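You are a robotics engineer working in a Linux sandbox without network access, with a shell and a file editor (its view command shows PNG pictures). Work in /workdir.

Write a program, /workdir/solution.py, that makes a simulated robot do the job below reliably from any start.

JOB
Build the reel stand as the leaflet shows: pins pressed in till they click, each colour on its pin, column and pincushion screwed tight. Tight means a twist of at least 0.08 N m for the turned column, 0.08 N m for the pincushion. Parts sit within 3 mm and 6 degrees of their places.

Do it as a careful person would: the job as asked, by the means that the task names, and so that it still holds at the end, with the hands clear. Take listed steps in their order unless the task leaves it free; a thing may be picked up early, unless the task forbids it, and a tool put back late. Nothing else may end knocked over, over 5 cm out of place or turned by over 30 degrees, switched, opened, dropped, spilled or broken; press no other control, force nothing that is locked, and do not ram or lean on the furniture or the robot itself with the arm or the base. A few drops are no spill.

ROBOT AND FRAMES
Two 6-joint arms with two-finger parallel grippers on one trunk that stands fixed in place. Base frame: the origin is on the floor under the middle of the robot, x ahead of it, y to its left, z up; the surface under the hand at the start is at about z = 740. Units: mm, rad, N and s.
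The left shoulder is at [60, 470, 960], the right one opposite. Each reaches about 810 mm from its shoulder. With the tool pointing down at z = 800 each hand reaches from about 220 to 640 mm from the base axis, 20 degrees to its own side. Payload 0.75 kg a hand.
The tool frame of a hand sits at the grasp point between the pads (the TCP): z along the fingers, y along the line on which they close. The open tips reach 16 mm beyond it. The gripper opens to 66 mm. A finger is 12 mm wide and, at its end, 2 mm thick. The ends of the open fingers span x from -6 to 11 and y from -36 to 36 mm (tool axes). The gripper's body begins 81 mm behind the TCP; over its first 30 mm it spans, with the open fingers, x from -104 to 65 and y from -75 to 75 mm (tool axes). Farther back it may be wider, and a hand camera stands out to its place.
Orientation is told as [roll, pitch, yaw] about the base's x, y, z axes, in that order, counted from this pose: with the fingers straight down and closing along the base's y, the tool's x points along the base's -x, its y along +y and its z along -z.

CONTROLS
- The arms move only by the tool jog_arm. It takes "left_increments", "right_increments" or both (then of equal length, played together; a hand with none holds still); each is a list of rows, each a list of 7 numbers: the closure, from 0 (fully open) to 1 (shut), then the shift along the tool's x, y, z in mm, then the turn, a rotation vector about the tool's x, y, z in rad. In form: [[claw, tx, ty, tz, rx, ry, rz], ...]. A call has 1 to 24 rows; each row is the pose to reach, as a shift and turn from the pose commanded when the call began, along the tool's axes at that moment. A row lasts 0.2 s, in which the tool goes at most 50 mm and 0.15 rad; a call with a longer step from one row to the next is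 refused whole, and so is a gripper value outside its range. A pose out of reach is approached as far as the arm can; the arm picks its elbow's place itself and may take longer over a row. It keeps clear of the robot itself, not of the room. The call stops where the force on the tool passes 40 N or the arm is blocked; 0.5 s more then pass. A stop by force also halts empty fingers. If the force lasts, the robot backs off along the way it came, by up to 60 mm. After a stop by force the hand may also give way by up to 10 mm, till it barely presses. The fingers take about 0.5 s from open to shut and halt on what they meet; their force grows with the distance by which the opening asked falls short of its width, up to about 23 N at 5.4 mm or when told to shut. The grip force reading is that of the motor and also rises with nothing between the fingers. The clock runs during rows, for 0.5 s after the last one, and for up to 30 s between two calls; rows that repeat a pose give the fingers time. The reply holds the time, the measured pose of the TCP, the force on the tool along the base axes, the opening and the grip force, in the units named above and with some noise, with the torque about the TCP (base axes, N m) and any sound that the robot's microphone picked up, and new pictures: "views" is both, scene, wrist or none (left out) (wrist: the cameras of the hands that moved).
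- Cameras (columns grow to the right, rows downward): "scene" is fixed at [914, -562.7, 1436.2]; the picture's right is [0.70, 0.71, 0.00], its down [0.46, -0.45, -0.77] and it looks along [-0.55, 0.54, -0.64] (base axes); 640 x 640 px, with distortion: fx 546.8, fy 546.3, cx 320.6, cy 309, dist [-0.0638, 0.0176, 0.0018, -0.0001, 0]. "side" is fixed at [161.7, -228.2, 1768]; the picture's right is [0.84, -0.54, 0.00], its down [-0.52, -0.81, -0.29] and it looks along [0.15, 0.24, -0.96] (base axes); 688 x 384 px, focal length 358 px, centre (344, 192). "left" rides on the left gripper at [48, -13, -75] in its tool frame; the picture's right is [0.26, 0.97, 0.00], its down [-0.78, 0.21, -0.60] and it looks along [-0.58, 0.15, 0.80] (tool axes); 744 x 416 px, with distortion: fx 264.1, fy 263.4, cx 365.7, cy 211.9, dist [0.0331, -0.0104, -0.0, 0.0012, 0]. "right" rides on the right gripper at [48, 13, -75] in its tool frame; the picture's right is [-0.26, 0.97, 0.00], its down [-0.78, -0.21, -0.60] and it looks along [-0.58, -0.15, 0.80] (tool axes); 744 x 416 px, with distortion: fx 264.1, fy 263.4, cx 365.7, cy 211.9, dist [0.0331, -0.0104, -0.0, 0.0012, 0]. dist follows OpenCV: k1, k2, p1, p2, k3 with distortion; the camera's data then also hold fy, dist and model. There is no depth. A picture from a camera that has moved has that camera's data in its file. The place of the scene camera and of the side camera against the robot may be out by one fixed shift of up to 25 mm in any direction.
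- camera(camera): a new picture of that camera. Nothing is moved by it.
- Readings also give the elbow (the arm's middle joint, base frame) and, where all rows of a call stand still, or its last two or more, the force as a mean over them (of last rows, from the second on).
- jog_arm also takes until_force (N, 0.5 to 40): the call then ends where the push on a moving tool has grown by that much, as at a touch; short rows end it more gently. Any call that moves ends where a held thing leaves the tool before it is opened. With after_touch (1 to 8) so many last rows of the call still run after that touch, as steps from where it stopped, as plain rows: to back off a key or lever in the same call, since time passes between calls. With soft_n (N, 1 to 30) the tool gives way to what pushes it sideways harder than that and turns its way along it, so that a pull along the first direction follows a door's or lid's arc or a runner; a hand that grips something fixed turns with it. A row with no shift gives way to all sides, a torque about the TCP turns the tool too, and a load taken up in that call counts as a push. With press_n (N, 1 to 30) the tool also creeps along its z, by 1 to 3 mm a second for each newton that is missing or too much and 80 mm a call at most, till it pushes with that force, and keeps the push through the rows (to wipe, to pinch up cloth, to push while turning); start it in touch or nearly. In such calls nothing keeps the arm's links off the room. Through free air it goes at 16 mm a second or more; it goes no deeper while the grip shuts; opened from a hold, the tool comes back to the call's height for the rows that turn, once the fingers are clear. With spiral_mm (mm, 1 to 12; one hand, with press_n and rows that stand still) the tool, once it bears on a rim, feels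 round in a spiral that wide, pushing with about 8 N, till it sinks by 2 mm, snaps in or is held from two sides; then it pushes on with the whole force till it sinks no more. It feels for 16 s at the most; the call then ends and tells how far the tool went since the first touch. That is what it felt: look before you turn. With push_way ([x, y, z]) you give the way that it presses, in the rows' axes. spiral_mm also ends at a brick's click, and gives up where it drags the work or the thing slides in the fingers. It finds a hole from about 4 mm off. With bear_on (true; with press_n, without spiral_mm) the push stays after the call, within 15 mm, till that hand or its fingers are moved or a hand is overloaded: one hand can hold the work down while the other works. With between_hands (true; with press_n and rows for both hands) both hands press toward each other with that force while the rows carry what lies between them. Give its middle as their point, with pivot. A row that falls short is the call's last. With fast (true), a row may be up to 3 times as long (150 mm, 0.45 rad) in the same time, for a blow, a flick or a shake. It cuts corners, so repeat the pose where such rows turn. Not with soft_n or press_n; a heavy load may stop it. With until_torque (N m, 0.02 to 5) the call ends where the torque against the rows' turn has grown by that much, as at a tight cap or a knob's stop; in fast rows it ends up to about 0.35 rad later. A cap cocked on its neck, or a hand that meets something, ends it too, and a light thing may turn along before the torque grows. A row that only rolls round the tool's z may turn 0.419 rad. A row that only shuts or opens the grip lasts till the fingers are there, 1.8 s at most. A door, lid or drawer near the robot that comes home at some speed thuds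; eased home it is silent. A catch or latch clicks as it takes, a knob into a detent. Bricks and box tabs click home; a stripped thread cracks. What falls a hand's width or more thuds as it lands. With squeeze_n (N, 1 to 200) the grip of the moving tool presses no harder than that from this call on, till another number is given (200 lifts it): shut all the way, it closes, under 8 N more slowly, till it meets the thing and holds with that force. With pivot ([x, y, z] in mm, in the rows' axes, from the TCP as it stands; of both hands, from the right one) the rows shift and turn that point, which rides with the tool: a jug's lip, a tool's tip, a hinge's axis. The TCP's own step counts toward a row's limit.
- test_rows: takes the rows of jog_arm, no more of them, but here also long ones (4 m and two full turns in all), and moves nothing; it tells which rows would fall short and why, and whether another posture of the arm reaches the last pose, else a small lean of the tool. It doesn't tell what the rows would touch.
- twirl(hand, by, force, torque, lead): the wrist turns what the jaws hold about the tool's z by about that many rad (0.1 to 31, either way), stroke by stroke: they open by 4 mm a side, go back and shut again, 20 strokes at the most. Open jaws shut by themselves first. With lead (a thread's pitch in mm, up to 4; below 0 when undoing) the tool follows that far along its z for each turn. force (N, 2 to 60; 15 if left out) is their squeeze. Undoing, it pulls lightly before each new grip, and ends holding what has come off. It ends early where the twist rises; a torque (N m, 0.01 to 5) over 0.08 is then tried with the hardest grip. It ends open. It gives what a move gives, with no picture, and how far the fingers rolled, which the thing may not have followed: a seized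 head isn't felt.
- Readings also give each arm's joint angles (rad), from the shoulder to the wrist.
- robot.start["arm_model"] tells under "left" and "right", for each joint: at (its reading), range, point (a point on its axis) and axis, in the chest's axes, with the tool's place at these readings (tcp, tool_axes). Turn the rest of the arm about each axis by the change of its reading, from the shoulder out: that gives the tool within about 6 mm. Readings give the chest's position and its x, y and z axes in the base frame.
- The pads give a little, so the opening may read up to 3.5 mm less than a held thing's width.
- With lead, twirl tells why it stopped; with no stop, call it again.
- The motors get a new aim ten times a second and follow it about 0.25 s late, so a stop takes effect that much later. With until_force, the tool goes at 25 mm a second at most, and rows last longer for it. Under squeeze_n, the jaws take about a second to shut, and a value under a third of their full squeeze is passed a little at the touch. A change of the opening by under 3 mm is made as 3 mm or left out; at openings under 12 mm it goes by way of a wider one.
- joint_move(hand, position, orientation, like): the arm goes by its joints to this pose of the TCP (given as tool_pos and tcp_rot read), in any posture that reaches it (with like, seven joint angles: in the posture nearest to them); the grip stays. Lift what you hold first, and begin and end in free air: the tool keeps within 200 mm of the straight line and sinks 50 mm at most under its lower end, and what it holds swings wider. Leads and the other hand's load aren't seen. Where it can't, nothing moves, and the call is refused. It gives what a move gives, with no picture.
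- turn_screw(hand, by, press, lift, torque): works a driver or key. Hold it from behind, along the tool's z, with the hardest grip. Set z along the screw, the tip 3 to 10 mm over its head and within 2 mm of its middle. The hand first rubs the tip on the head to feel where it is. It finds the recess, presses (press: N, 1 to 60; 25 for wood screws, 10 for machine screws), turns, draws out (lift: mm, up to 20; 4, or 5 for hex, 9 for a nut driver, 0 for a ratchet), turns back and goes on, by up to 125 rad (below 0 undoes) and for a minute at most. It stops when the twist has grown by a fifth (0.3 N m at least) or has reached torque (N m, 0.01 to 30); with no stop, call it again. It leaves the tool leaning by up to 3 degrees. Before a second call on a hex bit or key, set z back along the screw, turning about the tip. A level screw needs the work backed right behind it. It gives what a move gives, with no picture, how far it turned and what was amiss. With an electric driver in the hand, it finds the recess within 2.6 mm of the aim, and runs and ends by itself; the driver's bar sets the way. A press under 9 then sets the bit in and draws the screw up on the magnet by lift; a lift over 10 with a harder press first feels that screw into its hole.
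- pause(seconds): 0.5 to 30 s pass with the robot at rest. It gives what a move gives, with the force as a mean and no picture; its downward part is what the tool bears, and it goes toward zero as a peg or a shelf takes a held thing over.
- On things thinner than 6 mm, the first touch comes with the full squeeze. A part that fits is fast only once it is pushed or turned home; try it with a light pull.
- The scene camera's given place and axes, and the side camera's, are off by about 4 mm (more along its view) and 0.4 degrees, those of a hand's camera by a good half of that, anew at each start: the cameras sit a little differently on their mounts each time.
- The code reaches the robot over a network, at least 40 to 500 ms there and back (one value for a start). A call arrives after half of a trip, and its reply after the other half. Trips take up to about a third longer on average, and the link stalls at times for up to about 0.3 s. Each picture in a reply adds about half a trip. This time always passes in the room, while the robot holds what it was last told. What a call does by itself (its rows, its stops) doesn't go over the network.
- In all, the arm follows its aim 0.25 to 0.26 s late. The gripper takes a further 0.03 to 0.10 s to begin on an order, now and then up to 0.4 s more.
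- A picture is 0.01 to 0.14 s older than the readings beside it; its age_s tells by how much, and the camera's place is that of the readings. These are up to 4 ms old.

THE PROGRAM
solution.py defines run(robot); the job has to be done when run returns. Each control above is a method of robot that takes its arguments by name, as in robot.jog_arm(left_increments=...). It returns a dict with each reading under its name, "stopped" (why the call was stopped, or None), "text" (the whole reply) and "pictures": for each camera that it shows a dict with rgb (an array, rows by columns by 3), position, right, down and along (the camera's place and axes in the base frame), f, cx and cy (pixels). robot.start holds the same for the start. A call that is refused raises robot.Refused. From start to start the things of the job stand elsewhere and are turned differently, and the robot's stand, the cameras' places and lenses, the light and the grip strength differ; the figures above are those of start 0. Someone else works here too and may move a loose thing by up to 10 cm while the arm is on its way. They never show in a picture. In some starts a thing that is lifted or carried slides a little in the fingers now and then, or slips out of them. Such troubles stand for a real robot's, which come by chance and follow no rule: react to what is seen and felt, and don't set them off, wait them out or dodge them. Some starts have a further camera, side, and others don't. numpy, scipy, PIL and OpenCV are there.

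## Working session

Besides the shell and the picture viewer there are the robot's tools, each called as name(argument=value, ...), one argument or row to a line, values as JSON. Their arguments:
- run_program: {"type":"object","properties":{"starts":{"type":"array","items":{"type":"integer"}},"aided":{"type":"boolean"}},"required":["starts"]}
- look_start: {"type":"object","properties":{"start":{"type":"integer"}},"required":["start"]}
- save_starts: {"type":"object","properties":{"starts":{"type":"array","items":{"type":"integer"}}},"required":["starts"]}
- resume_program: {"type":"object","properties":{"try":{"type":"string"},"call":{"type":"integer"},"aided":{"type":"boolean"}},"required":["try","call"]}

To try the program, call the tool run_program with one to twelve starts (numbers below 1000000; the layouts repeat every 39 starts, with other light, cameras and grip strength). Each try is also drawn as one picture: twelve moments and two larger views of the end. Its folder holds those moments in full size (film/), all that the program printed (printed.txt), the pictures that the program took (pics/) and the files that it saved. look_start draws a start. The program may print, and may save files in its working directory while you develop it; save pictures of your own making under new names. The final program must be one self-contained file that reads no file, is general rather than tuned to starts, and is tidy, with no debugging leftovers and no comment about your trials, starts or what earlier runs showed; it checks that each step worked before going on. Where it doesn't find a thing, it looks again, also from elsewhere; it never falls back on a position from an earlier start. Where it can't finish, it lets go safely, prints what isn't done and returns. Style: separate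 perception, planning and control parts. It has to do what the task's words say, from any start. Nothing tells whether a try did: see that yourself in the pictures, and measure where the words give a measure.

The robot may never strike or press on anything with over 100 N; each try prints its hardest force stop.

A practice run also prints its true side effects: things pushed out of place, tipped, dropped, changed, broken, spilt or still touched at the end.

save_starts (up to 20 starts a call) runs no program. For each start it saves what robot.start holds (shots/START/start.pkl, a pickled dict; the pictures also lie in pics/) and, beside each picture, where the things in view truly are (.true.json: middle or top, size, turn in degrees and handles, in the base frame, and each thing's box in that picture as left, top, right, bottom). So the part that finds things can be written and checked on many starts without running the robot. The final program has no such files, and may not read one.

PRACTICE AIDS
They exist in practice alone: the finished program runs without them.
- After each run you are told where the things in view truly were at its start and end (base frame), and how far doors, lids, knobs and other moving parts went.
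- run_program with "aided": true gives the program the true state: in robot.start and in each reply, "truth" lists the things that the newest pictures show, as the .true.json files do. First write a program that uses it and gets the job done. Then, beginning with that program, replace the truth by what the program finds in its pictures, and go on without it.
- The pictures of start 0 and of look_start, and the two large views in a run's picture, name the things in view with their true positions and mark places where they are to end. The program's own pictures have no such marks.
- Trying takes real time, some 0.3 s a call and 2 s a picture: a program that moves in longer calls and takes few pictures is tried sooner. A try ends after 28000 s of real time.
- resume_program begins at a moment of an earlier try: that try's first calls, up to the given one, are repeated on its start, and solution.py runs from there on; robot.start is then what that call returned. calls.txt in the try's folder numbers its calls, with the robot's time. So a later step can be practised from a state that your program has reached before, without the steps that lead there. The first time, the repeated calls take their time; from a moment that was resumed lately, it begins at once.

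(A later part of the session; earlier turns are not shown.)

```bash
cd /workdir && cat src/b_models.py dev/hook.py dev/x6.py dev/brief.sh dev/show.sh
```

```text
# ======================================================================================= MODELS

COLOURS = dict(
    mat=(100, 120, 150), table=(139, 121, 101), room=(130, 130, 135), oak=(119, 88, 70),
    walnut=(84, 63, 54), beech=(135, 116, 92), brass=(145, 120, 54), dark=(29, 16, 10),
    velvet=(90, 46, 65), red=(133, 47, 59), yellow=(162, 142, 66), green=(81, 130, 94),
    blue=(72, 110, 184), pink=(172, 95, 135), purple=(110, 85, 160), orange=(156, 99, 61),
    paper=(200, 207, 230), finger=(24, 24, 26), polished=(100, 80, 34),
    shade=(52, 50, 50), mirror=(-1, -1, -1))


class Lathe:
    """A turned solid. The profile lists (radius, height, colour up to the next point)."""

    def __init__(self, profile, at=(0, 0)):
        self.profile = np.array([point[:2] for point in profile], float)
        self.colours = np.array([COLOURS[point[2]] for point in profile[:-1]], float)
        self.at = np.array([*at, 0.])
        middle = (self.profile[:, 1].min() + self.profile[:, 1].max()) / 2
        self.centre = self.at + UP * middle
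        self.radius = norm(self.profile - [0, middle]).max()
        self.steps = np.diff(self.profile, axis=0)
        self.normals = unit(self.steps[:, ::-1] * [1, -1])
        soft = ((self.normals[1:] * self.normals[:-1]).sum(1) > .8)[:, None]
        blend = unit(self.normals[1:] + self.normals[:-1])
        self.shading = np.array([np.vstack([self.normals[0], np.where(soft, blend, self.normals[1:])]),
                                 np.vstack([np.where(soft, blend, self.normals[:-1]), self.normals[-1]])])

    def cast(self, eye, rays):
        """Distance, normal and colour where each ray first meets the solid."""
        eye = eye - self.at
        (r, z), (dr, dz) = self.profile[:-1].T, self.steps.T
        flat = np.abs(dz) < 1e-6
        slope = dr / np.where(flat, 1, dz)
        r_eye, rise = r + slope * (eye[2] - z), rays[:, 2:]
        a = (rays[:, :2] ** 2).sum(1)[:, None] - (slope * rise) ** 2
        b = (rays[:, :2] @ eye[:2])[:, None] - r_eye * slope * rise
        c = eye[:2] @ eye[:2] - r_eye ** 2
        with np.errstate(invalid='ignore', divide='ignore'):
            far = np.where(flat, (z - eye[2]) / rise, (-b - np.sign(dz) * np.sqrt(b * b - a * c)) / a)
            r_hit = np.hypot(eye[0] + far * rays[:, :1], eye[1] + far * rays[:, 1:2])
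            share = np.where(flat, (r_hit - r) / dr, (eye[2] + far * rise - z) / dz)
            far = np.where((share >= 0) & (share <= 1) & (far > 0), far, np.inf)
        first, far = far.argmin(1), far.min(1)
        share = np.clip(np.nan_to_num(share[np.arange(len(far)), first]), 0, 1)[:, None]
        normal = unit((1 - share) * self.shading[0, first] + share * self.shading[1, first])
        outward = unit(eye[:2] + np.minimum(far, 1e6)[:, None] * rays[:, :2])
        return far, np.c_[outward * normal[:, :1], normal[:, 1]], self.colours[first]

    def edges(self, eye, pitch):
        """Points and tangents along the rims and the outline, about pitch radians apart."""
        pitch *= max(norm(eye - self.centre), 40)
        eye = eye - self.at
        points, tangents = [], []
        for r, z in self.profile[self.profile[:, 0] > 0]:
            n = int(np.clip(2 * np.pi * r / pitch, 10, 90))
            a = (np.arange(n) + .5) * 2 * np.pi / n
            points.append(np.c_[r * np.cos(a), r * np.sin(a), np.full(n, z)])
            tangents.append(np.c_[-np.sin(a), np.cos(a), np.zeros(n)])
        for (r, z), (dr, dz), (nr, nz) in zip(self.profile, self.steps, self.normals):
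            n = int(np.hypot(dr, dz) / pitch + .5)
            grazing = (r - (eye[2] - z) * nz / max(nr, .1)) / (norm(eye[:2]) + 1e-9)
            if nr > .1 and n and abs(grazing) < 1:
                share = (np.arange(n) + .5) / n
                for a in np.arctan2(eye[1], eye[0]) + np.arccos(grazing) * np.array([1, -1]):
                    points.append(np.c_[np.outer(r + share * dr, [np.cos(a), np.sin(a)]), z + share * dz])
                    tangents.append(np.tile([dr * np.cos(a), dr * np.sin(a), dz], (n, 1)))
        return np.vstack(points) + self.at, unit(np.vstack(tangents))

    def skin(self):
        """Points all over the surface."""
        rings = []
        for start, step in zip(self.profile, self.steps):
            for r, z in start + np.outer(np.arange(0, 1, 1 / np.ceil(norm(step) / 7)), step):
                a = np.linspace(0, 2 * np.pi, int(r) + 3, endpoint=False)
                rings.append(np.c_[r * np.cos(a), r * np.sin(a), np.full(len(a), z)])
        return np.vstack(rings) + self.at


class Hull:
    """A convex solid, given by its corners. A vague one shows no edges to rely on."""

    def __init__(self, corners, colour='dark', vague=False):
        self.corners, self.colour, self.vague = np.array(corners, float), COLOURS[colour], vague
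        hull = ConvexHull(self.corners)
        self.planes = np.unique(hull.equations.round(6), axis=0)
        self.centre = (self.corners.min(0) + self.corners.max(0)) / 2
        self.radius = norm(self.corners - self.centre).max()
        self.tops = self.corners[hull.simplices[hull.equations[:, 2] > .3]]
        self.lines = [self.corners[np.delete(face, k)] for i, face in enumerate(hull.simplices)
                      for k, j in enumerate(hull.neighbors[i])
                      if j > i and hull.equations[i, :3] @ hull.equations[j, :3] < .999]

    def cast(self, eye, rays):
        rate = rays @ self.planes[:, :3].T
        with np.errstate(invalid='ignore', divide='ignore'):
            crossing = -(self.planes[:, :3] @ eye + self.planes[:, 3]) / rate
        enter, leave = np.where(rate < 0, crossing, -np.inf), np.where(rate >= 0, crossing, np.inf).min(1)
        far = np.where((enter.max(1) > 0) & (enter.max(1) < leave), enter.max(1), np.inf)
        return far, self.planes[enter.argmax(1), :3], np.tile(np.array(self.colour, float), (len(rays), 1))

    def edges(self, eye, pitch):
        points, tangents = [np.zeros((0, 3))], [np.zeros((0, 3))]
        for a, b in [] if self.vague else self.lines:
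            way = unit(b - a)
            foot = (eye - a) @ way
            off = max(norm(eye - a - foot * way), 40)
            first, last = np.arctan(-foot / off), np.arctan((norm(b - a) - foot) / off)
            n = int((last - first) / pitch + .5)
            along = foot + off * np.tan(first + (last - first) * (np.arange(n) + .5) / max(n, 1))
            points.append(a + along[:, None] * way)
            tangents.append(np.tile(way, (n, 1)))
        return np.vstack(points), np.vstack(tangents)

    def skin(self):
        """Points all over the faces that look upward, as far as they stand above the mat."""
        points = [np.zeros((0, 3))]
        for a, b, c in self.tops:
            for p, q in np.linspace((a, b), (c, c), int(max(norm(c - a), norm(c - b)) / 9) + 2):
                points.append(np.linspace(p, q, int(norm(q - p) / 9) + 2))
        points = np.vstack(points)
        return points[points[:, 2] > 1]

    def distance(self, points):
        """No more than each point's distance from the solid; below zero inside."""
        return (points @ self.planes[:, :3].T + self.planes[:, 3]).max(-1)


def box(xs, ys, zs, colour='dark', vague=False):
    return Hull(list(itertools.product(xs, ys, zs)), colour, vague)


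class Body:
    """A rigid thing: its solids, its pose T (None while not known) and that pose's covariance."""

    def __init__(self, name, solids, T=None):
        self.name, self.solids, self.T, self.cov = name, solids, T, None
        self.skin = np.vstack([solid.skin() for solid in solids])


class Part(Body):
    """A round part. Its origin is the middle of its underside and z is its axis.

    The pads take it at grip_height, where it is grip_width across. A two-way part may go either
    end up; a keyed one has to end at one turn about its axis. While it is missing, hint is the pose
    at which it was last seen or suspected.
    """

    def __init__(self, name, solids, grip_height, grip_width, two_way=False, keyed=False):
        super().__init__(name, solids)
        self.radius, self.height = solids[0].profile.max(0)
        self.grip_height, self.grip_width, self.two_way, self.keyed = grip_height, grip_width, two_way, keyed
        self.slim, self.can_lie = self.radius < 5, self.height > 2 * self.radius
        self.shiny, self.hint = (solids[0].colours < 0).any(), None

    @property
    def middle(self):
        return carry(self.T, UP * self.height / 2)

    def flipped(self, T):
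        return T @ pose(np.diag([-1., 1., -1.]), UP * self.height)


TABLE_TOP = 740.                        # in the robot's base frame
MAT_X, MAT_Y, MAT_THICKNESS = (-204.5, 114.7), (-379.8, 379.8), 6.
BASE_TOP, BOSS_TOP, STUD_TOP, HOLDER_TOP = 15., 24.7, 27.8, 12.
SHOULDER_OF_COLUMN, TIER_TOP, PEG_CIRCLE, HUB_TOP = 76.1, 4.7, 36.8, 37.6
BRASS_PEG_TOP, WOODEN_PEG_TOP = 25.3, 17.1
PIN_SEAT, COLUMN_SEAT, TIER_SEAT = 16.1, 16.2, 92.3      # heights of their undersides once they are home
HOLDERS = [(50, 150 + 55 * k) for k in range(4)]
EASEL_HALF_WIDTH = 212

# The leaflet's plan, as signs of x and y from the middle of the stand.
LARGE_REELS = dict(red=(-1, 1), yellow=(-1, -1), green=(1, 1), blue=(1, -1))
SMALL_REELS = dict(pink=(-1, 1), purple=(-1, -1), orange=(1, -1))
THIMBLE_CORNER = (1, 1)


def socket_at(corner):
    return np.array(corner) * 45.


def peg_at(corner):
    return np.array(corner) * PEG_CIRCLE / np.sqrt(2)


def floor_at(points, border=0.):
    """Height of the stand's base, the mat or the table under the points."""
    x, y = points[..., 0], points[..., 1]
    on_mat = (x > MAT_X[0] - border) & (x < MAT_X[1] + border) & (np.abs(y) < MAT_Y[1] + border)
    on_base = np.maximum(np.abs(x), np.abs(y)) < 70 + border
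    return np.where(on_base, BASE_TOP, np.where(on_mat, 0., -MAT_THICKNESS))


def make_board():
    solids = [box(MAT_X, MAT_Y, (-MAT_THICKNESS, 0), 'mat'),
              box((-250, 520), (-900, 900), (-40, -MAT_THICKNESS), 'table', vague=True)]
    for a, b in LARGE_REELS.values():
        solids += [box((a * 71.1, a * 77.7), (b * 56.8, b * 77.7), (0, 5.8), 'beech'),
                   box((a * 56.8, a * 71.1), (b * 71.1, b * 77.7), (0, 5.8), 'beech')]
    holder = [(9.9, 0, 'beech'), (9.9, HOLDER_TOP, 'beech'), (3.4, HOLDER_TOP, 'dark'), (3.4, .1, 'dark'), (0, .1)]
    return Body('board', solids + [Lathe(holder, at) for at in HOLDERS], pose())


def make_base():
    slab = [(a * r, b * r, z) for a, b in LARGE_REELS.values()
            for r, z in ((69.9, 0), (69.9, BASE_TOP - 1), (69.1, BASE_TOP))]
    stud = [(2.7, BASE_TOP, 'brass'), (2.7, STUD_TOP - .8, 'brass'), (1.9, STUD_TOP, 'brass'), (0, STUD_TOP)]
    boss = [(12.4, BASE_TOP, 'walnut'), (12.4, BOSS_TOP - .4, 'walnut'), (12, BOSS_TOP, 'walnut'),
            (3.33, BOSS_TOP, 'dark'), (3.33, 16, 'dark'), (0, 16)]
    plate = box((-64, -52), (-22.3, 22.3), (BASE_TOP - 1, BASE_TOP + .05), 'brass')
    bosses = [Lathe(boss, socket_at(corner)) for corner in LARGE_REELS.values()]
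    return Body('base', [Hull(slab, 'oak'), plate, Lathe(stud)] + bosses, pose())


def make_easel():
    section = (0, -MAT_THICKNESS), (152, 258), (190, -MAT_THICKNESS)
    corners = [(x, y, z) for y in (-EASEL_HALF_WIDTH, EASEL_HALF_WIDTH) for x, z in section]
    return Body('easel', [Hull(corners, 'paper', vague=True)])


def make_pin(name):
    profile = [(0, 0), (2.3, 0), (3, .7), (3, 53.9), (1.5, 57), (0, 57)]
    return Part(name, [Lathe([(*point, 'polished') for point in profile])], 25, 6)


def make_reel(colour):
    r, h, thread, label_out, label_in, bore, grip = ((16.8, 41.9, 15.7, 14.9, 4.9, 3.4, 31) if colour in LARGE_REELS
                                                     else (11.3, 27.9, 10.2, 9.5, 4.4, 3, 19))
    profile = [(bore, 0, 'beech'), (label_in, 0, colour), (label_out, 0, 'beech'), (r, 0, 'beech'),
               (r, 3.3, 'beech'), (thread, 3.3, colour), (thread, h - 3.3, 'beech'), (r, h - 3.3, 'beech'),
               (r, h, 'beech'), (label_out, h, colour), (label_in, h, 'beech'), (bore, h, 'dark'), (bore, 0)]
    return Part(colour + ' reel', [Lathe(profile)], grip, 2 * r, two_way=True)


def make_column():
    wood = [(0, 0), (13.9, 0), (13.9, 3), (10.8, 9.5), (10.7, 14.4), (8.5, 19.7), (12.25, 30.2), (12.25, 58), (8.9, 66),
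            (12.8, 71.2), (12.8, SHOULDER_OF_COLUMN)]
    rod = [(2.85, SHOULDER_OF_COLUMN, 'brass'), (2.85, 122, 'brass'), (1.85, 123, 'brass'), (0, 123)]
    return Part('column', [Lathe([(*point, 'walnut') for point in wood] + rod)], 52, 24.5)


def make_tier():
    disc = [(0, 0, 'oak'), (51.9, 0, 'oak'), (51.9, TIER_TOP, 'oak'), (10.9, TIER_TOP, 'oak'),
            (10.9, HUB_TOP, 'oak'), (3.45, HUB_TOP, 'dark'), (3.45, 1, 'dark'), (0, 1)]
    brass = [(2.3, TIER_TOP, 'brass'), (2.3, BRASS_PEG_TOP - 1, 'brass'), (1.3, BRASS_PEG_TOP, 'brass'),
             (0, BRASS_PEG_TOP)]
    wooden = [(5.8, TIER_TOP, 'beech'), (5.8, WOODEN_PEG_TOP - .7, 'beech'), (5.1, WOODEN_PEG_TOP, 'beech'),
              (0, WOODEN_PEG_TOP)]
    pegs = [Lathe(brass, peg_at(corner)) for corner in SMALL_REELS.values()] + [Lathe(wooden, peg_at(THIMBLE_CORNER))]
    return Part('upper tier', [Lathe(disc)] + pegs, 26, 22.2, keyed=True)


def make_thimble():
    profile = [(0, 3, 'shade'), (7.3, 3, 'shade'), (7.3, 0, 'mirror'), (9, 0, 'mirror'), (9, 2.1, 'mirror'),
               (8.2, 2.4, 'mirror'), (6.4, 20.2, 'mirror'), (3.6, 21.5, 'mirror'), (0, 22)]
    return Part('thimble', [Lathe(profile)], 14, 15)


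def make_cushion():
    profile = [(0, 0, 'walnut'), (10.5, 0, 'walnut'), (10.5, 12, 'walnut'), (23.7, 12, 'walnut'),
               (23.7, 22.4, 'walnut'), (20.9, 22.4, 'velvet'), (22.1, 27, 'velvet'), (20.3, 30.9, 'velvet'),
               (18, 34.9, 'velvet'), (12.5, 37.4, 'velvet'), (0, 40)]
    return Part('pincushion', [Lathe(profile)], 19.5, 47.4)


# The hand, in the tool frame. A finger's y counts from half the opening.
FULL_OPENING = 66.
PAD = np.array([4., 0., 10.])
DOWN = np.diag([-1., 1., -1.])
FINGER_TIP = [(-1.3, 0, 15.8), (10.5, 0, 16.2), (-1.3, 2.3, 15.5), (8.7, 2.4, 15.5),
              (-24.3, 6.4, -48.4), (-24.3, 27, -46), (21, 27, -46), (22, 6.4, -48)]
FINGER_KNUCKLE = [(16.3 + 11 * np.cos(a), y, -49.5 + 11 * np.sin(a))
                  for a in np.arange(12) * np.pi / 6 for y in (7, 27)]
FINGER_ROOT = list(itertools.product((-26, 18.3), (7, 28), (-81, -47.5)))
FINGER_LINES = np.array([[(9.48, 4.22, 11.29), (15.26, 16.59, -17.33)],
                         [(-2.66, .37, 11.95), (-23.19, 6.04, -45.2)],
                         [(7.33, .1, 16.22), (.95, -.04, 15.95)]])
FINGER = Hull(FINGER_TIP), Hull(FINGER_ROOT + list(itertools.product((28,), (7, 28), (-58, -40))))
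PALM = (box((-104, 65), (-75, 75), (-111, -81)), box((30, 65), (-35, 35), (-81, -68)),
        Hull(list(itertools.product((-110, 70), (-75, 75), (-111,))) +
             list(itertools.product((-40, 40), (-45, 45), (-235,)))))
PALM_OUTLINE = np.vstack([np.linspace(*line, 4) for hull in PALM for line in hull.lines])


def make_fingers(opening, tool):
    return Body('fingers', [Hull(np.add(corners, (0, opening / 2, 0)) * (1, side, 1), 'finger', vague=True)
                            for corners in (FINGER_TIP, FINGER_KNUCKLE, FINGER_ROOT) for side in (1, -1)], tool)


def camera_mount(side):
    """The hand camera's nominal pose in the tool frame; side is 1 on the right and -1 on the left."""
    axes = [[-.2561 * side, -.7758, -.5767], [.9667, -.2055 * side, -.1528 * side], [0, -.5966, .8026]]
    return pose(Rotation.from_matrix(axes).as_matrix(), (47.72, 12.63 * side, -75.15))


# The arm, from its shoulder: waist, shoulder, elbow, forearm roll, wrist pitch and wrist roll.
UPPER_ARM, FOREARM, HAND_LENGTH = np.array([59.55, 0, 300]), 300., 199.7
ELBOW_STRAIGHT = np.arctan2(UPPER_ARM[0], UPPER_ARM[2])
FLANGE_TO_TOOL = np.array([[0, 0, 1.], [0, 1, 0], [-1, 0, 0]])


def forward(q):
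    """The tool's pose from the shoulder, and the joints' axes and points on them."""
    waist = rot((0, 0, q[0]))
    elbow = waist @ rot((0, q[1], 0)) @ UPPER_ARM
    forearm = waist @ rot((0, q[1] + q[2] - np.pi / 2, 0))
    wrist = elbow + FOREARM * forearm[:, 0]
    hand = forearm @ rot((q[3], 0, 0)) @ rot((0, q[4], 0))
    axes = np.array([UP, waist[:, 1], waist[:, 1], forearm[:, 0], hand[:, 1], hand[:, 0]])
    points = np.array([np.zeros(3), np.zeros(3), elbow, wrist, wrist, wrist])
    return pose(hand @ rot((q[5], 0, 0)) @ FLANGE_TO_TOOL, wrist + HAND_LENGTH * hand[:, 0]), axes, points


def inverse(T):
    """The joints that put the tool at T (one pose or a stack); not numbers where it is out of reach."""
    wrist = T[..., :3, 3] - HAND_LENGTH * T[..., :3, 2]
    upper = norm(UPPER_ARM)
    with np.errstate(invalid='ignore'):
        bend = np.arccos((norm(wrist) ** 2 - upper ** 2 - FOREARM ** 2) / (2 * upper * FOREARM))
    waist = np.arctan2(wrist[..., 1], wrist[..., 0])
    lean = (np.arctan2(norm(wrist[..., :2]), wrist[..., 2]) -
            np.arctan2(FOREARM * np.sin(bend), upper + FOREARM * np.cos(bend)))
    c, s, cw, sw = np.sin(lean + bend), -np.cos(lean + bend), np.cos(waist), np.sin(waist)
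    forearm = np.stack([np.stack([cw * c, sw * c, -s], -1), np.stack([-sw, cw, 0 * cw], -1),
                        np.stack([cw * s, sw * s, c], -1)], -2)
    M = forearm @ T[..., :3, :3] @ FLANGE_TO_TOOL.T
    return np.stack([waist, lean - ELBOW_STRAIGHT, bend + ELBOW_STRAIGHT, np.arctan2(M[..., 1, 0], -M[..., 2, 0]),
                     np.arccos(np.clip(M[..., 0, 0], -1, 1)), np.arctan2(M[..., 0, 1], M[..., 0, 2])], -1)




# ---- development hook
import pickle, os, sys, time, traceback, copy, builtins
np.set_printoptions(precision=2, suppress=True, linewidth=200)
_LOG = open('dev.log', 'w')
def say(*a):
    builtins.print(*a, file=_LOG, flush=True)
def print(*a):
    say('PRINT', *a); builtins.print(*a)
    if sys.exc_info()[0]: say(traceback.format_exc())
class Proxy:
    def __init__(s, robot, n=0):
        s.r, s.start, s.Refused, s.n, s.things, s.origin = robot, robot.start, robot.Refused, n, [], None
        s.out = open('calls.pkl', 'wb'); s.note(robot.start); s.first = list(s.things)
    def note(s, r):
        if 'time' in r: s.last = r
        if r.get('truth'):
            t = r['truth']; s.things = t['things'] if isinstance(t, dict) else t
            s.watch()
            for t in s.things:
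                if 'board' in t['name']: s.origin = np.array([t['centre'][0] + 45, t['centre'][1], 746])
    def watch(s):
        pass
    def __getattr__(s, name):
        def call(**k):
            if s.last['time'] > globals().get('TIME_CAP', 3000) or os.path.exists('/workdir/STOP'): raise KeyboardInterrupt('cap')
            r = getattr(s.r, name)(**k); s.n += 1; s.note(r)
            pickle.dump((s.n, name, k, {a: b for a, b in r.items() if a != 'pictures'}), s.out); s.out.flush()
            if r.get('stopped') or r.get('heard'): say(f'#{s.n} {name} !!!', r.get('stopped'), r.get('heard'))
            return r
        return call
    def __reduce__(s): return (type(None), ())
PROXY = None
def START(): return int(os.getcwd().split('start')[-1].split('_')[0])
def true_name(part): return 'reel pin' if part.name.startswith('pin ') else ('large reel' if part.radius > 15 else 'small reel') if 'reel' in part.name else part.name
def true_of(part, things=None):
    ts = [t for t in things or PROXY.things if true_name(part) in t['name']]
    if not ts or PROXY.origin is None: return None
    t = min(ts, key=lambda t: norm(t['centre'] - PROXY.origin - (part.middle if part.T is not None else 0)))
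    return t['centre'] - PROXY.origin, t['tilt'], t['yaw']
def versus(part):
    t = true_of(part)
    if t is None or part.T is None: return ''
    return f'err{(part.middle - t[0]).round(1)} tilt {np.degrees(np.arccos(np.clip(part.T[2, 2], -1, 1))):.0f}/{t[1]} yaw {np.degrees(np.arctan2(part.T[1, 0], part.T[0, 0])):.0f}/{t[2]:.0f}'
def overlay(picture, bodies):
    im = cv2.resize(np.clip(picture.rgb * 1.25, 0, 255).astype(np.uint8)[..., ::-1], None, fx=2, fy=2, interpolation=cv2.INTER_CUBIC)
    for u, v in Edges(picture, bodies).uv: cv2.circle(im, (int((2 * u + .5) * 16), int((2 * v + .5) * 16)), 14, (0, 255, 0), -1, cv2.LINE_AA, 4)
    return im
def snap(scene): return {b.name: (b.T, b.cov) for b in [scene.base, scene.easel] + scene.parts}
_see = Scene.see
def see(self, arm, free=None):
    os.makedirs('see', exist_ok=True); t0 = time.process_time(); tag = f'see/{PROXY.n:04d}'
    while os.path.exists(tag + '.pkl'): tag += 'b'
    pickle.dump(dict(poses=snap(self), cal=arm.calibration.__dict__, q=arm.q, opening=arm.opening, name=arm.name, load=arm.load and arm.load.name, claw=arm.claw,
                     in_hand=arm.in_hand, free={p.name: c for p, c in (free or {}).items()}, fitted={p.name: h.name for p, h in self.holders.items()},
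                     shot={a: b for a, b in arm.reply['pictures'][arm.name].items() if a != 'rgb'}), open(tag + '.pkl', 'wb'))
    tool, before = arm.tool, {p: p.T for p in free or {}}
    picture, r = _see(self, arm, free)
    o = f'#{PROXY.n} see {arm.name[0]} q{r.quality:.2f} n{sum(r.counts.values()):.0f} tool{twist_between(tool, arm.tool)[:3].round(1)} base{self.base.T[:2, 3].round(1)}'
    for p in free or {}:
        d = twist_between(before[p], p.T)
        o += f' | {p.name} q{r.qualities[p]:.2f} n{r.counts[p]:.0f} d{d[:3].round(1)} {np.degrees(d[3:]).round(1)} z{p.T[2, 3]:.1f} {versus(p)}'
    if arm.load: o += f' | held {versus(arm.load)}'
    if self.tier in self.holders: o += f' | tier{np.degrees(self.tier_turn):.1f} {versus(self.tier)[-7:]}'
    say(o)
    return picture, r
Scene.see = see
_refit = refit
def refit(picture, bodies, part, guesses, margin):
    before = part.T; r = _refit(picture, bodies, part, guesses, margin)
    if r:
        d = twist_between(before, part.T); say(f'REFIT {sys._getframe(1).f_code.co_name} {part.name} d{d[:3].round(1)} {np.degrees(d[3:]).round(1)} {versus(part)}')
    return r
def others(): return ' '.join(f"{t['name'][-6:]}:{t['yaw']:.0f}" for t in PROXY.things if t['name'][-4:] in ('tier', 'foot', 'lumn', 'hion'))
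_follow = Arm.follow
_MOVES = open('moves.pkl', 'wb')
def follow(self, path, look=False, **k):
    q0, trim = self.q, self.trim.copy()
    _follow(self, path, look, **k)
    who = sys._getframe(1)
    while who.f_code.co_name in ('glide', 'lower'): who = who.f_back
    who = who.f_code.co_name
    pickle.dump(dict(n=PROXY.n, name=self.name, q0=q0, path=np.array(path), aim=self.aim, q=self.q, trim=trim, kind=who, load=self.load and self.load.name), _MOVES); _MOVES.flush()
    more = f' twist{self.twist:.2f} {others()}' if who in ('stroke',) else ''
    say(f'#{PROXY.n} t{self.reply["time"]:.0f} {who} {self.name[0]} err{(self.tool - self.calibration.tool(path[-1]))[:3, 3].round(1)} F{np.round(self.reply[self.name + "_contact_force"]).astype(int)} open{self.opening}' + more)
Arm.follow = follow
def traced(cls, name, tell):
    old = getattr(cls, name)
    def new(self, *a, **k):
        t0 = time.process_time(); r = old(self, *a, **k); say(f'>> {name}', tell(self, r, *a), f'{time.process_time() - t0:.1f}s'); return r
    setattr(cls, name, new)
traced(Handler, 'sink', lambda b, r, arm, place: f'{arm.load.name} miss{r} entry {place.entry:.1f}')
traced(Handler, 'line_up', lambda b, r, arm, place, off: f'miss{b.miss(arm, place)} offset{off[:2]}')
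traced(Handler, 'plan', lambda b, r, part, goal: f'{part.name} cost {r.cost:.1f} ' + (f'{r.arm.name} pitch {np.degrees(np.arcsin(-r.pick[2, 0])):.0f} to {r.place.T[:3, 3]}' if r.arm else ''))
traced(Handler, 'plan_put', lambda b, r, arm, place: f'cost {r.cost:.1f} pitch {np.degrees(np.arcsin(-r.tool[2, 0])):.0f} arc {np.degrees(r.arc):.0f}')
traced(Handler, 'find', lambda b, r, part: f'{part.name} {part.T is not None and part.middle} {versus(part)}')
_search, _settle = search, settle
def search(part, *a, **k):
    r = _search(part, *a, **k); say('search', part.name, f'{r[0]:.2f}'); return r
def settle(part, *a, **k):
    r = _settle(part, *a, **k)
    if sys._getframe(1).f_code.co_name == 'reach_for': say('settle', part.name, f'{r[0]:.2f}')
    return r
_support = support
def support(picture, part, others):
    r = _support(picture, part, others)
    if sys._getframe(1).f_code.co_name in ('sight', '<listcomp>', 'inspect'): say('support', part.name, r and round(r, 2))
    return r
_survey = Handler.survey
def survey(b):
    _survey(b)
    if not os.path.exists('survey.pkl'):
        pickle.dump([{**p.__dict__, 'smooth': None, 'fingers': None, 'rgb': np.clip(p.rgb + .5, 0, 255).astype(np.uint8)} for p in b.pictures], open('survey.pkl', 'wb'))
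Handler.survey = survey
def checkpoint(b, tag):
    os.makedirs('state', exist_ok=True); objs, ids = [], {}
    def enc(o):
        if isinstance(o, (Body, Lathe, Hull, Place, Arm, Calibration, Scene, Handler)):
            if id(o) not in ids:
                ids[id(o)] = len(objs); objs.append(None)
                objs[ids[id(o)]] = type(o).__name__, {k: enc(v) for k, v in o.__dict__.items() if k not in ('robot', 'reply', 'pictures', 'listener')}
            return ('@obj', ids[id(o)])
        if isinstance(o, dict): return ('@dict', [(enc(k), enc(v)) for k, v in o.items()])
        if isinstance(o, list): return [enc(v) for v in o]
        if isinstance(o, set): return ('@set', [enc(v) for v in o])
        if type(o) is tuple: return ('@tuple', [enc(v) for v in o])
        return o
    enc(b); pickle.dump((PROXY.n, objs), open(f'state/{tag}.pkl', 'wb')); say(f'CHECKPOINT {tag} call {PROXY.n}')
def restore(path, robot=None):
    n, objs = pickle.load(open(path, 'rb')); made = [globals()[c].__new__(globals()[c]) for c, _ in objs]
    def dec(o):
        if type(o) is tuple: return made[o[1]] if o[0] == '@obj' else {dec(k): dec(v) for k, v in o[1]} if o[0] == '@dict' else {dec(v) for v in o[1]} if o[0] == '@set' else tuple(dec(v) for v in o[1])
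        return [dec(v) for v in o] if isinstance(o, list) else o
    for m, (_, d) in zip(made, objs): m.__dict__.update({k: dec(v) for k, v in d.items()})
    b = made[0]; b.robot, b.pictures = PROXY, []
    if PROXY:
        PROXY.n = n
        for a in b.arms: a.robot, a.reply, a.listener = PROXY, PROXY.start, b.hear
    return b
_attempt = Builder.attempt
def attempt(b, name, *a):
    try: checkpoint(b, f'{PROXY.n:04d}')
    except Exception: say(traceback.format_exc())
    say(f'========== {name} t{PROXY.last["time"]:.0f} cpu{time.process_time():.0f}'); return _attempt(b, name, *a)
Builder.attempt = attempt
_run = globals().get('run')
def run(robot):
    global PROXY
    PROXY = Proxy(robot)
    try: (globals().get('experiment') or _run)(PROXY)
    except (Exception, KeyboardInterrupt): say(traceback.format_exc()); builtins.print(traceback.format_exc()[-400:])
    say('END cpu', time.process_time(), 't', PROXY.last['time'])
TIME_CAP = 1300
def experiment(robot):
    b = Builder(robot); names = list(b.steps())
    k = names.index('upper tier')
    b.done |= set(names[k:] if START() // 39 % 2 == 0 else [n for n in names[2:k] if n != 'column'])
    b.build(); print('UNDONE', b.undone())
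#!/bin/bash
# brief.sh RUN...: the main events
for r in "$@"; do echo "## $r"; grep -E "^=====|^PRINT|>> sink|>> plan_put|!!!|SEEDED|^END|^settle|Error" /workdir/runs/$r/dev.log | sed -E 's/ [0-9.]+s$//; s/ entry.*//; s/>> //' | tr '\n' ';' | sed 's/;=====*/\n=/g'; echo; done
#!/bin/bash
# show.sh RUN 'from' 'to' : log between two patterns
awk "/$2/{on=1} on{print} on&&/$3/&&!/$2/{exit}" /workdir/runs/$1/dev.log | grep -vE "^  |^Traceback|^$|^CHECK|^support|<run_path>|^>> find pin" | sed -E 's/ [0-9.]+s$//; s/ +/ /g; s/\[ /[/g; s/ \]/]/g; s/-0\.([] ])/0\1/g; s/0\.([] ])/0\1/g' | cut -c1-200
```

```bash
cd /workdir && sed -n 1,380p src/c_perception.py
```

```text
# =================================================================================== PERCEPTION

OPPONENTS = np.array([[.25, .35, .2], [1., -1., 0], [.5, .5, -1.]], np.float32).T
PROFILE_STEP, PROFILE_HALF = .5, 10     # profiles across an edge: pixels a sample, samples a side
COLOUR_CAP = .33                        # colours farther apart than this are simply different


def hue(rgb):
    """Colour features that change little with the light."""
    logs = np.log(np.maximum(rgb, 0) + 10)
    return np.stack([logs[..., 0] - logs[..., 1], logs[..., 2] - logs[..., 1], .22 * logs[..., 1]], -1)


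def tones(rgb):
    return rgb @ OPPONENTS


def colour_gap(a, b):
    return np.minimum(norm(a - b), COLOUR_CAP)


def mirrored(rays, normals, place):
    """The colours of dull steel at this place: it shows the ceiling or the ground, and is tinted by the ground."""
    level = floor_at(place)
    ground = np.array(COLOURS['oak' if level > 0 else 'table' if level < 0 else 'mat'])
    skyward = .5 + .5 * np.tanh(2.5 * (rays[:, 2:] - 2 * (rays * normals).sum(1)[:, None] * normals[:, 2:]) + .2)
    return skyward * (105 + .5 * ground) + (1 - skyward) * (18 + .62 * ground)


class Picture:
    """An undistorted picture with its camera's pose T; blind marks pixels that show nothing of use."""

    def __init__(self, shot):
        self.f, self.centre = shot['f'], np.array([shot['cx'], shot['cy']])
        self.size = np.array(shot['rgb'].shape[1::-1])
        ideal = np.array([[self.f, 0, shot['cx']], [0, self.f, shot['cy']], [0, 0, 1]])
        lens = ideal.copy()
        lens[1, 1] = shot.get('fy', self.f)
        u, v = cv2.initUndistortRectifyMap(lens, np.array(shot.get('dist', np.zeros(5)), float), None, ideal,
                                           tuple(self.size), cv2.CV_32FC1)
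        self.rgb = cv2.remap(shot['rgb'].astype(np.float32), u, v, cv2.INTER_CUBIC, borderMode=cv2.BORDER_REPLICATE)
        self.blind = (u < 2) | (v < 2) | (u > self.size[0] - 3) | (v > self.size[1] - 3)
        axes = Rotation.from_matrix(np.c_[shot['right'], shot['down'], shot['along']]).as_matrix()
        self.T, self.smooth = pose(axes, shot['position']), self.blurred(.7)

    @property
    def eye(self):
        return self.T[:3, 3]

    def pixels(self, local):
        return local[..., :2] / np.maximum(local[..., 2:], 2) * self.f + self.centre

    def project(self, points):
        return self.pixels(carry(inv(self.T), points))

    def rays(self, uv):
        return unit(np.concatenate([(uv - self.centre) / self.f, np.ones(uv.shape[:-1] + (1,))], -1)) @ self.T[:3, :3].T

    def shows(self, uv, border=3):
        inside = ((uv > border) & (uv < self.size - 1 - border)).all(-1)
        at = np.where(inside[..., None], uv, 0).round().astype(int)
        return inside & ~self.blind[at[..., 1], at[..., 0]]

    def sample(self, uv, image=None):
        uv = uv.astype(np.float32)
        return cv2.remap(self.rgb if image is None else image, uv[..., 0], uv[..., 1], cv2.INTER_LINEAR,
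                         borderMode=cv2.BORDER_REPLICATE)

    def grid(self, step, low=(0, 0), high=None):
        high = self.size if high is None else high
        return np.dstack(np.meshgrid(np.arange(low[0], high[0], step), np.arange(low[1], high[1], step)))

    def render(self, bodies, uv):
        """Depth, index of the body and colour that the models give at these pixels."""
        shape, rays = uv.shape[:-1], self.rays(uv.reshape(-1, 2))
        depth, who = np.full(len(rays), np.inf), np.full(len(rays), -1)
        colour = np.tile(np.array(COLOURS['room'], float), (len(rays), 1))
        for i, body in enumerate(bodies):
            R = body.T[:3, :3]
            eye = (self.eye - body.T[:3, 3]) @ R
            for solid in body.solids:
                to_centre = R @ (solid.centre - eye)
                beyond = to_centre @ to_centre - solid.radius ** 2
                k = np.flatnonzero(rays @ to_centre > (np.sqrt(beyond) if beyond > 0 else -np.inf))
                if len(k):
                    far, normal, paint = solid.cast(eye, rays[k] @ R)
                    nearer = far < depth[k]
                    k, normal, paint = k[nearer], normal[nearer] @ R.T, paint[nearer]
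                    colour[k] = paint * (.62 + .38 * np.maximum(normal[:, 2:], -.3))
                    if (paint < 0).any():
                        colour[k] = np.where(paint < 0, mirrored(rays[k], normal, body.T[:3, 3]), colour[k])
                    depth[k], who[k] = far[nearer], i
        return depth.reshape(shape), who.reshape(shape), colour.reshape(shape + (3,))

    def open_to(self, points, bodies):
        """Which of the points the picture shows with none of the bodies well in front of them."""
        uv = self.project(points)
        return self.shows(uv) & (self.render(bodies, uv)[0] > norm(points - self.eye) - 25)

    def balance(self, bodies):
        """Scales the colours so that the mat and the table come out as in the models."""
        uv = self.grid(9)
        depth, who, colour = self.render(bodies, uv)
        place = self.eye + self.rays(uv) * np.minimum(depth, 1e4)[..., None]
        floor = (who == 0) & self.shows(uv) & (place[..., 0] < 140) & (np.abs(place[..., 1]) < 440)
        mat = floor & (place[..., 2] > -1)
        use = mat if mat.sum() > 60 else floor
        if use.sum() > 20:
            self.rgb *= np.median(colour[use] / np.maximum(self.sample(uv)[use], 1), axis=0).astype(np.float32)
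            self.smooth = self.blurred(.7)

    def outline(self, points, margin):
        """The pixels within margin of the points' convex outline."""
        mask = np.zeros(self.blind.shape, np.uint8)
        cv2.fillConvexPoly(mask, cv2.convexHull(self.project(points).round().astype(np.int32)), 1)
        return cv2.dilate(mask, cv2.getStructuringElement(cv2.MORPH_ELLIPSE, (2 * margin + 1,) * 2)) > 0

    def hide(self, fingers, load=None):
        """Makes the picture blind to the fingers, but not to the top of a slim load between them."""
        hidden = np.any([self.outline(carry(fingers.T, hull.corners), 4) for hull in fingers.solids], axis=0)
        if load and load.slim:
            hidden &= ~self.outline(carry(load.T, load.skin[load.skin[:, 2] > load.height - 1]), 6)
        self.blind |= hidden

    def blurred(self, sigma):
        return tones(cv2.GaussianBlur(self.rgb, (0, 0), sigma))


class Edges:
    """Points on the edges that the wanted bodies should show, each with the colour profile across it."""

    def __init__(self, picture, bodies, wanted=None, pitch=5):
        found = [(np.zeros((0, 3)), np.zeros((0, 3)), np.zeros(0, int))]
        for i, body in enumerate(bodies):
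            local = inv(picture.T) @ body.T
            for solid in body.solids if wanted is None or body in wanted else []:
                centre = carry(local, solid.centre)
                if (np.abs(centre[:2]) - 1.8 * solid.radius < .55 * centre[2] * picture.size / picture.f).all():
                    points, tangents = solid.edges(inv(local)[:3, 3], pitch / picture.f)
                    found.append((carry(local, points), tangents @ local[:3, :3].T, np.full(len(points), i)))
        points, tangents, who = (np.concatenate(column) for column in zip(*found))
        uv = picture.pixels(points)
        across = unit(tangents[:, :2] * points[:, 2:] - points[:, :2] * tangents[:, 2:])[:, ::-1] * [1, -1]
        k = np.flatnonzero((points[:, 2] > 15) & picture.shows(uv, 6))
        depth, _, colour = picture.render(bodies, uv[k, None] + across[k, None] * np.array([[-.2], [.2]]))
        far = norm(points[k])
        k = k[(np.abs(depth.min(1) - far) < .012 * far + 1) & (norm(tones(colour[:, 0] - colour[:, 1])) > 10)]
        self.points, self.who, self.uv, self.across = points[k], who[k], uv[k], across[k]
        at = (np.arange(2 * PROFILE_HALF) - PROFILE_HALF + .5) * PROFILE_STEP
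        between = (at[1:] + at[:-1]) / 2
        blur = np.exp(-.5 * ((between[:, None] - between) / 1.3) ** 2) * PROFILE_STEP / (1.3 * np.sqrt(2 * np.pi))
        colour = picture.render(bodies, self.uv[:, None] + self.across[:, None] * at[:, None])[2]
        self.profile = blur @ np.diff(tones(colour), axis=1)
        self.window = np.exp(-.5 * (between / 2.2) ** 2)

    def search(self, picture, reach):
        """Finds the places across each edge, within reach pixels, that look like its profile."""
        n = int(reach / PROFILE_STEP)
        at = (np.arange(2 * (PROFILE_HALF + n)) - PROFILE_HALF - n + .5) * PROFILE_STEP
        line, along = self.uv[:, None] + self.across[:, None] * at[:, None], self.across[:, None, ::-1] * [-1, 1]
        seen = np.diff(sum(picture.sample(line + k * along, picture.smooth) for k in (-1.3, 0, 1.3)) / 3, axis=1)
        slide = np.lib.stride_tricks.sliding_window_view
        weighted = (self.profile * self.window[:, None]).astype(np.float32)
        cross = np.einsum('ndci,nic->nd', slide(seen, len(self.window), axis=1), weighted)
        expected = (weighted * self.profile).sum((1, 2))[:, None]
        present = slide((seen ** 2).sum(2), len(self.window), axis=1) @ self.window
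        score = cross / np.sqrt(expected * (present + .02 * expected + 3) + 1e-9)
        score *= np.minimum(1, (6 * expected / np.maximum(present, 1e-6)) ** .25)
        a, b, c = score[:, :-2], score[:, 1:-1], score[:, 2:]
        peak = (b > a) & (b >= c) & (b > .45)
        fine = np.where(peak, .5 * (a - c) / np.minimum(a - 2 * b + c, -1e-6), 0)
        self.peak_at, self.peak = (np.arange(1 - n, n) + fine) * PROFILE_STEP, np.where(peak, (b - .45) / .55, 0)
        self.trust = np.clip(np.sqrt(expected[:, 0]) / 7, .15, 1)

    def match(self, offsets, width):
        """For each edge the best place near its offset, and how good it is."""
        merit = self.peak * np.exp(-.5 * ((self.peak_at - offsets[:, None]) / width) ** 2)
        return self.peak_at[np.arange(len(merit)), merit.argmax(1)], merit.max(1)

    def jacobian(self, picture, origin):
        """How far each edge moves across itself for a twist about origin."""
        depth = self.points[:, 2:]
        rate = np.c_[self.across, -(self.across * self.points[:, :2]).sum(1) / depth[:, 0]] * picture.f / depth
        rate = rate @ picture.T[:3, :3].T
        return np.c_[rate, np.cross(carry(picture.T, self.points) - origin, rate)]


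Fit = namedtuple('Fit', 'quality camera_cov covs counts qualities')


def fit(picture, bodies, camera_cov=None, free=None, riders=(), wanted=None, reaches=(8, 4, 2.5), holders=None):
    """Moves the camera and the free bodies (a dict of covariances) till the models' edges lie on the
    picture's. The riders move with the camera, and the bodies in the dict holders with their holders."""
    free, holders = free or {}, holders or {}
    covs = [np.eye(6) * 1e-12 if camera_cov is None else camera_cov] + list(free.values())
    blocks = [slice(6 * i, 6 * i + 6) for i in range(len(covs))]
    prior, moved = np.zeros((6 * len(covs),) * 2), np.zeros(6 * len(covs))
    for block, cov in zip(blocks, covs):
        prior[block, block] = inv(cov)
    groups = [[leader] + [body for body in bodies if leader in (holders.get(body), holders.get(holders.get(body)))]
              for leader in free]
    for reach in reaches:
        edges = Edges(picture, bodies, wanted)
        if not len(edges.uv):
            return Fit(0., covs[0], free, dict.fromkeys(bodies, 0), dict.fromkeys(bodies, 0.))
        edges.search(picture, reach)
        of = {body: edges.who == i for i, body in enumerate(bodies)}
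        standing = ~np.isin(edges.who, [bodies.index(body) for body in riders])
        J = np.hstack([-edges.jacobian(picture, picture.eye) * standing[:, None]] +
                      [edges.jacobian(picture, group[0].T[:3, 3]) * sum(of[body] for body in group)[:, None]
                       for group in groups])
        step = np.zeros(len(moved))
        for width in np.geomspace(reach, max(.9, reach / 5), 8):
            offsets, merit = edges.match(J @ step, width)
            weight = merit * edges.trust / max(1, width / 1.5) ** 2
            information = J.T @ (J * weight[:, None]) + prior
            step = np.linalg.solve(information, J.T @ (weight * offsets) - prior @ moved)
        moved += step
        for block, group in zip(blocks[1:], groups):
            motion = nudge(group[0].T, step[block]) @ inv(group[0].T)
            for body in group:
                body.T = motion @ body.T
        before, picture.T = picture.T, nudge(picture.T, step[:6])
        for body in riders:
            body.T = picture.T @ inv(before) @ body.T
    good = np.clip((edges.match(J @ step, 1.2)[1] - .1) / .4, 0, 1) * edges.trust
    cov, counts = inv(information), {body: edges.trust[k].sum() for body, k in of.items()}
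    return Fit(good.sum() / edges.trust.sum(), cov[:6, :6], {body: cov[b, b] for b, body in zip(blocks[1:], free)},
               counts, {body: good[k].sum() / max(counts[body], 1e-9) for body, k in of.items()})


def likely_camera_poses(picture, bodies, span, count=3):
    """Turns the camera about itself by up to span radians; gives the poses where the edges agree best."""
    edges = Edges(picture, bodies, pitch=9)
    jump = edges.profile.sum(1)
    k = norm(jump) > 15
    if k.sum() < 10:
        return [picture.T]
    points, across, jump, image = edges.points[k], edges.across[k], unit(jump[k]), picture.blurred(2.8)
    angles, turns, scores = np.arange(-span, span + 1e-6, 4 / picture.f), [], []
    for roll in np.linspace(-.6 * span, .6 * span, 9):
        R = Rotation.from_rotvec([(a, b, roll) for a in angles for b in angles]).as_matrix()
        uv = picture.pixels(points @ R.transpose(0, 2, 1))
        seen = picture.sample(uv + 3 * across, image) - picture.sample(uv - 3 * across, image)
        agree = np.maximum((seen * jump).sum(2), 0) ** 2 / ((seen ** 2).sum(2) + 60)
        scores.append((agree * picture.shows(uv)).mean(1))
        turns.append(R)
    turns, scores, poses = np.concatenate(turns), np.concatenate(scores), []
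    for _ in range(count):
        best = turns[scores.argmax()]
        poses.append(picture.T @ pose(best.T))
        scores[norm(turns[:, 2] - best[2]) < 12 / picture.f] = 0
    return poses


def orient(picture, bodies, camera_cov, span):
    """Finds a roughly known camera's pose from the bodies in its picture."""
    results = []
    for T in likely_camera_poses(picture, bodies, span):
        picture.T = T
        results.append((fit(picture, bodies, camera_cov, reaches=(14, 8, 4)).quality, picture.T))
    quality, picture.T = max(results, key=lambda result: result[0])
    return quality


def blueness(picture, points):
    """How blue the picture is at these points, and where it is bright enough to tell."""
    uv = picture.project(points)
    rgb = picture.sample(uv, cv2.GaussianBlur(picture.rgb, (0, 0), 1))
    usable = picture.shows(uv) & (rgb.max(-1) > .45 * np.percentile(picture.rgb.max(2), 80))
    return np.log((rgb[..., 2] + 10) / (rgb[..., 0] + 10)), usable


def plane(xs, ys, z):
    return np.stack(np.broadcast_arrays(xs[:, None], ys, z), -1).astype(float)


def best_placing(votes, points, pattern, size):
    """The pose on the plane of points at which pattern(x, y) agrees best with the votes."""
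    cell, results = points[1, 0, 0] - points[0, 0, 0], []
    window = plane(*(np.arange(-(half // cell), half // cell + 1) * cell for half in size), 0)
    for yaw in np.arange(-.26, .261, .02):
        x, y, _ = np.moveaxis(carry(spin(-yaw), window), -1, 0)
        score = cv2.filter2D(np.float32(votes), -1, pattern(x, y), borderType=cv2.BORDER_CONSTANT)
        results.append((score.max(), shift(*points.reshape(-1, 3)[score.argmax()]) @ spin(yaw)))
    return max(results, key=lambda result: result[0])[1]


def find_mat(picture):
    """The board frame in the robot's base frame, roughly, from the outline of the blue mat."""
    def mat(x, y):
        outside = np.maximum(np.maximum(MAT_X[0] - x, x - MAT_X[1]), np.abs(y) - MAT_Y[1])
        return np.where((outside < 0) & (np.maximum(np.abs(x), np.abs(y)) > 70), 1., -1. * (outside < 35))

    points = plane(np.arange(0, 1000, 5), np.arange(-900, 900, 5), TABLE_TOP + MAT_THICKNESS)
    blue, usable = blueness(picture, points)
    votes = np.clip((blue - np.percentile(blue[usable], (10, 95)).mean()) / .15, -1, 1) * usable
    return best_placing(votes, points, mat, (280, 460))


def find_easel(pictures):
    """The easel's pose, from where the leaflet's white margin meets the table."""
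    def foot(x, y):
        return np.sign(x) * (np.abs(x) < 14) * np.where(np.abs(y) < EASEL_HALF_WIDTH, 1., -1. * (x > 0))

    points, votes = plane(np.arange(MAT_X[1] + 6, 400, 3), np.arange(-500, 500, 3), -MAT_THICKNESS), 0
    for picture in pictures:
        blue, usable = blueness(picture, points)
        votes = votes + np.clip((blue + .1) / .12, -1, 1) * usable
    return shift(z=MAT_THICKNESS) @ best_placing(votes, points, foot, (75, EASEL_HALF_WIDTH + 30))


def find_board(picture, bodies):
    """The board frame in the robot's base frame and how well the bodies fit. Puts the fixed camera's
    picture into the board frame."""
    given = picture.T
    picture.T = inv(find_mat(picture)) @ given
    orient(picture, bodies, spread(15, .02), .03)
    picture.balance(bodies)
    quality = fit(picture, bodies, spread(5, .01)).quality
    T = given @ inv(picture.T)
    return shift(*T[:2, 3], TABLE_TOP + MAT_THICKNESS) @ spin(np.arctan2(T[1, 0], T[0, 0])), quality


def measure_mount(picture, mount, opening):
    """The hand camera's pose in the frame of the fingers, from the fingers' outlines."""
    grey, share = cv2.GaussianBlur(picture.rgb.mean(2), (0, 0), .7), np.linspace(0, 1, 16)[:, None]
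    lines = np.array([(a + share * (b - a) + (0, opening / 2, 0)) * (1, side, 1)
                      for side in (1, -1) for a, b in FINGER_LINES])
    cores = np.repeat([(4, side * (opening / 2 + 2), -10) for side in (1, -1)], 3, axis=0)
    prior, twist = inv(spread(2.2, .002)), np.zeros(6)

    def project(twist, points):
        return picture.pixels(carry(inv(nudge(mount, twist)), points))

    for reach in (22, 14, 8, 5, 3, 2, 2):
        uv = project(twist, lines)
        outward = unit(uv[:, -1] - uv[:, 0])[:, ::-1] * [1, -1]
        outward *= np.sign(((uv.mean(1) - project(twist, cores)) * outward).sum(1))[:, None]
        outward, uv, at = np.repeat(outward, len(share), 0), uv.reshape(-1, 2), np.arange(-reach - 2, reach + 2.1, .5)
        seen = picture.sample(uv[:, None] + outward[:, None] * at[:, None], grey)
        rise = seen[:, 4:-2] - seen[:, 2:-4]
        score = rise * (seen[:, :-6] < .55 * seen[:, 6:]) * (seen[:, :-6] < .45 * np.percentile(grey, 85))
        i, j = np.arange(len(uv)), np.clip(score.argmax(1), 1, rise.shape[1] - 2)
        a, b, c = rise[i, j - 1], rise[i, j], rise[i, j + 1]
        offset = at[3:-3][j] + .5 * np.clip(.5 * (a - c) / np.minimum(a - 2 * b + c, -1e-6), -1, 1)
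        weight = (score[i, j] > 4) * picture.shows(uv, 5) / (1 + (3 * offset / reach) ** 2) ** 2
        weight *= np.repeat([1, 1, .3] * 2, len(share))
        J = np.array([((project(twist + 1e-4 * e, lines).reshape(-1, 2) - uv) * outward).sum(1) * 1e4
                      for e in np.eye(6)]).T
        twist = twist + np.linalg.solve(J.T @ (J * weight[:, None]) + prior, J.T @ (weight * offset) - prior @ twist)
    return nudge(mount, twist), weight.sum() / (4.6 * len(share))


class Calibration:
    """Where an arm's fingers truly are for its joint readings, learnt from its camera's pictures.

    A Kalman filter holds the joints' offsets (6), the shoulder's shift (3), a lasting twist of the
    tool (6) and a twist that holds only near the latest posture (6).
    """
    LASTING = np.r_[[.02] * 3, [.06] * 3, 15, 15, 3, [1] * 3, [.002] * 3]
    LOCAL = np.r_[[.7] * 3, [.004] * 3]

    def __init__(self, shoulder, side):
        self.nominal_shoulder, self.mount, self.last = shoulder, camera_mount(side), None
        self.x, self.cov = np.zeros(21), np.diag(np.r_[self.LASTING, self.LOCAL] ** 2)

    @property
    def shoulder(self):
        return shift(*self.x[6:9]) @ self.nominal_shoulder

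    @property
    def tool_twist(self):
        return nudge(pose(), self.x[9:15] + self.x[15:])

    def tool(self, q):
        return self.shoulder @ forward(q + self.x[:6])[0] @ self.tool_twist

    def joints(self, T):
        return inverse(inv(self.shoulder) @ T @ inv(self.tool_twist)) - self.x[:6]
```

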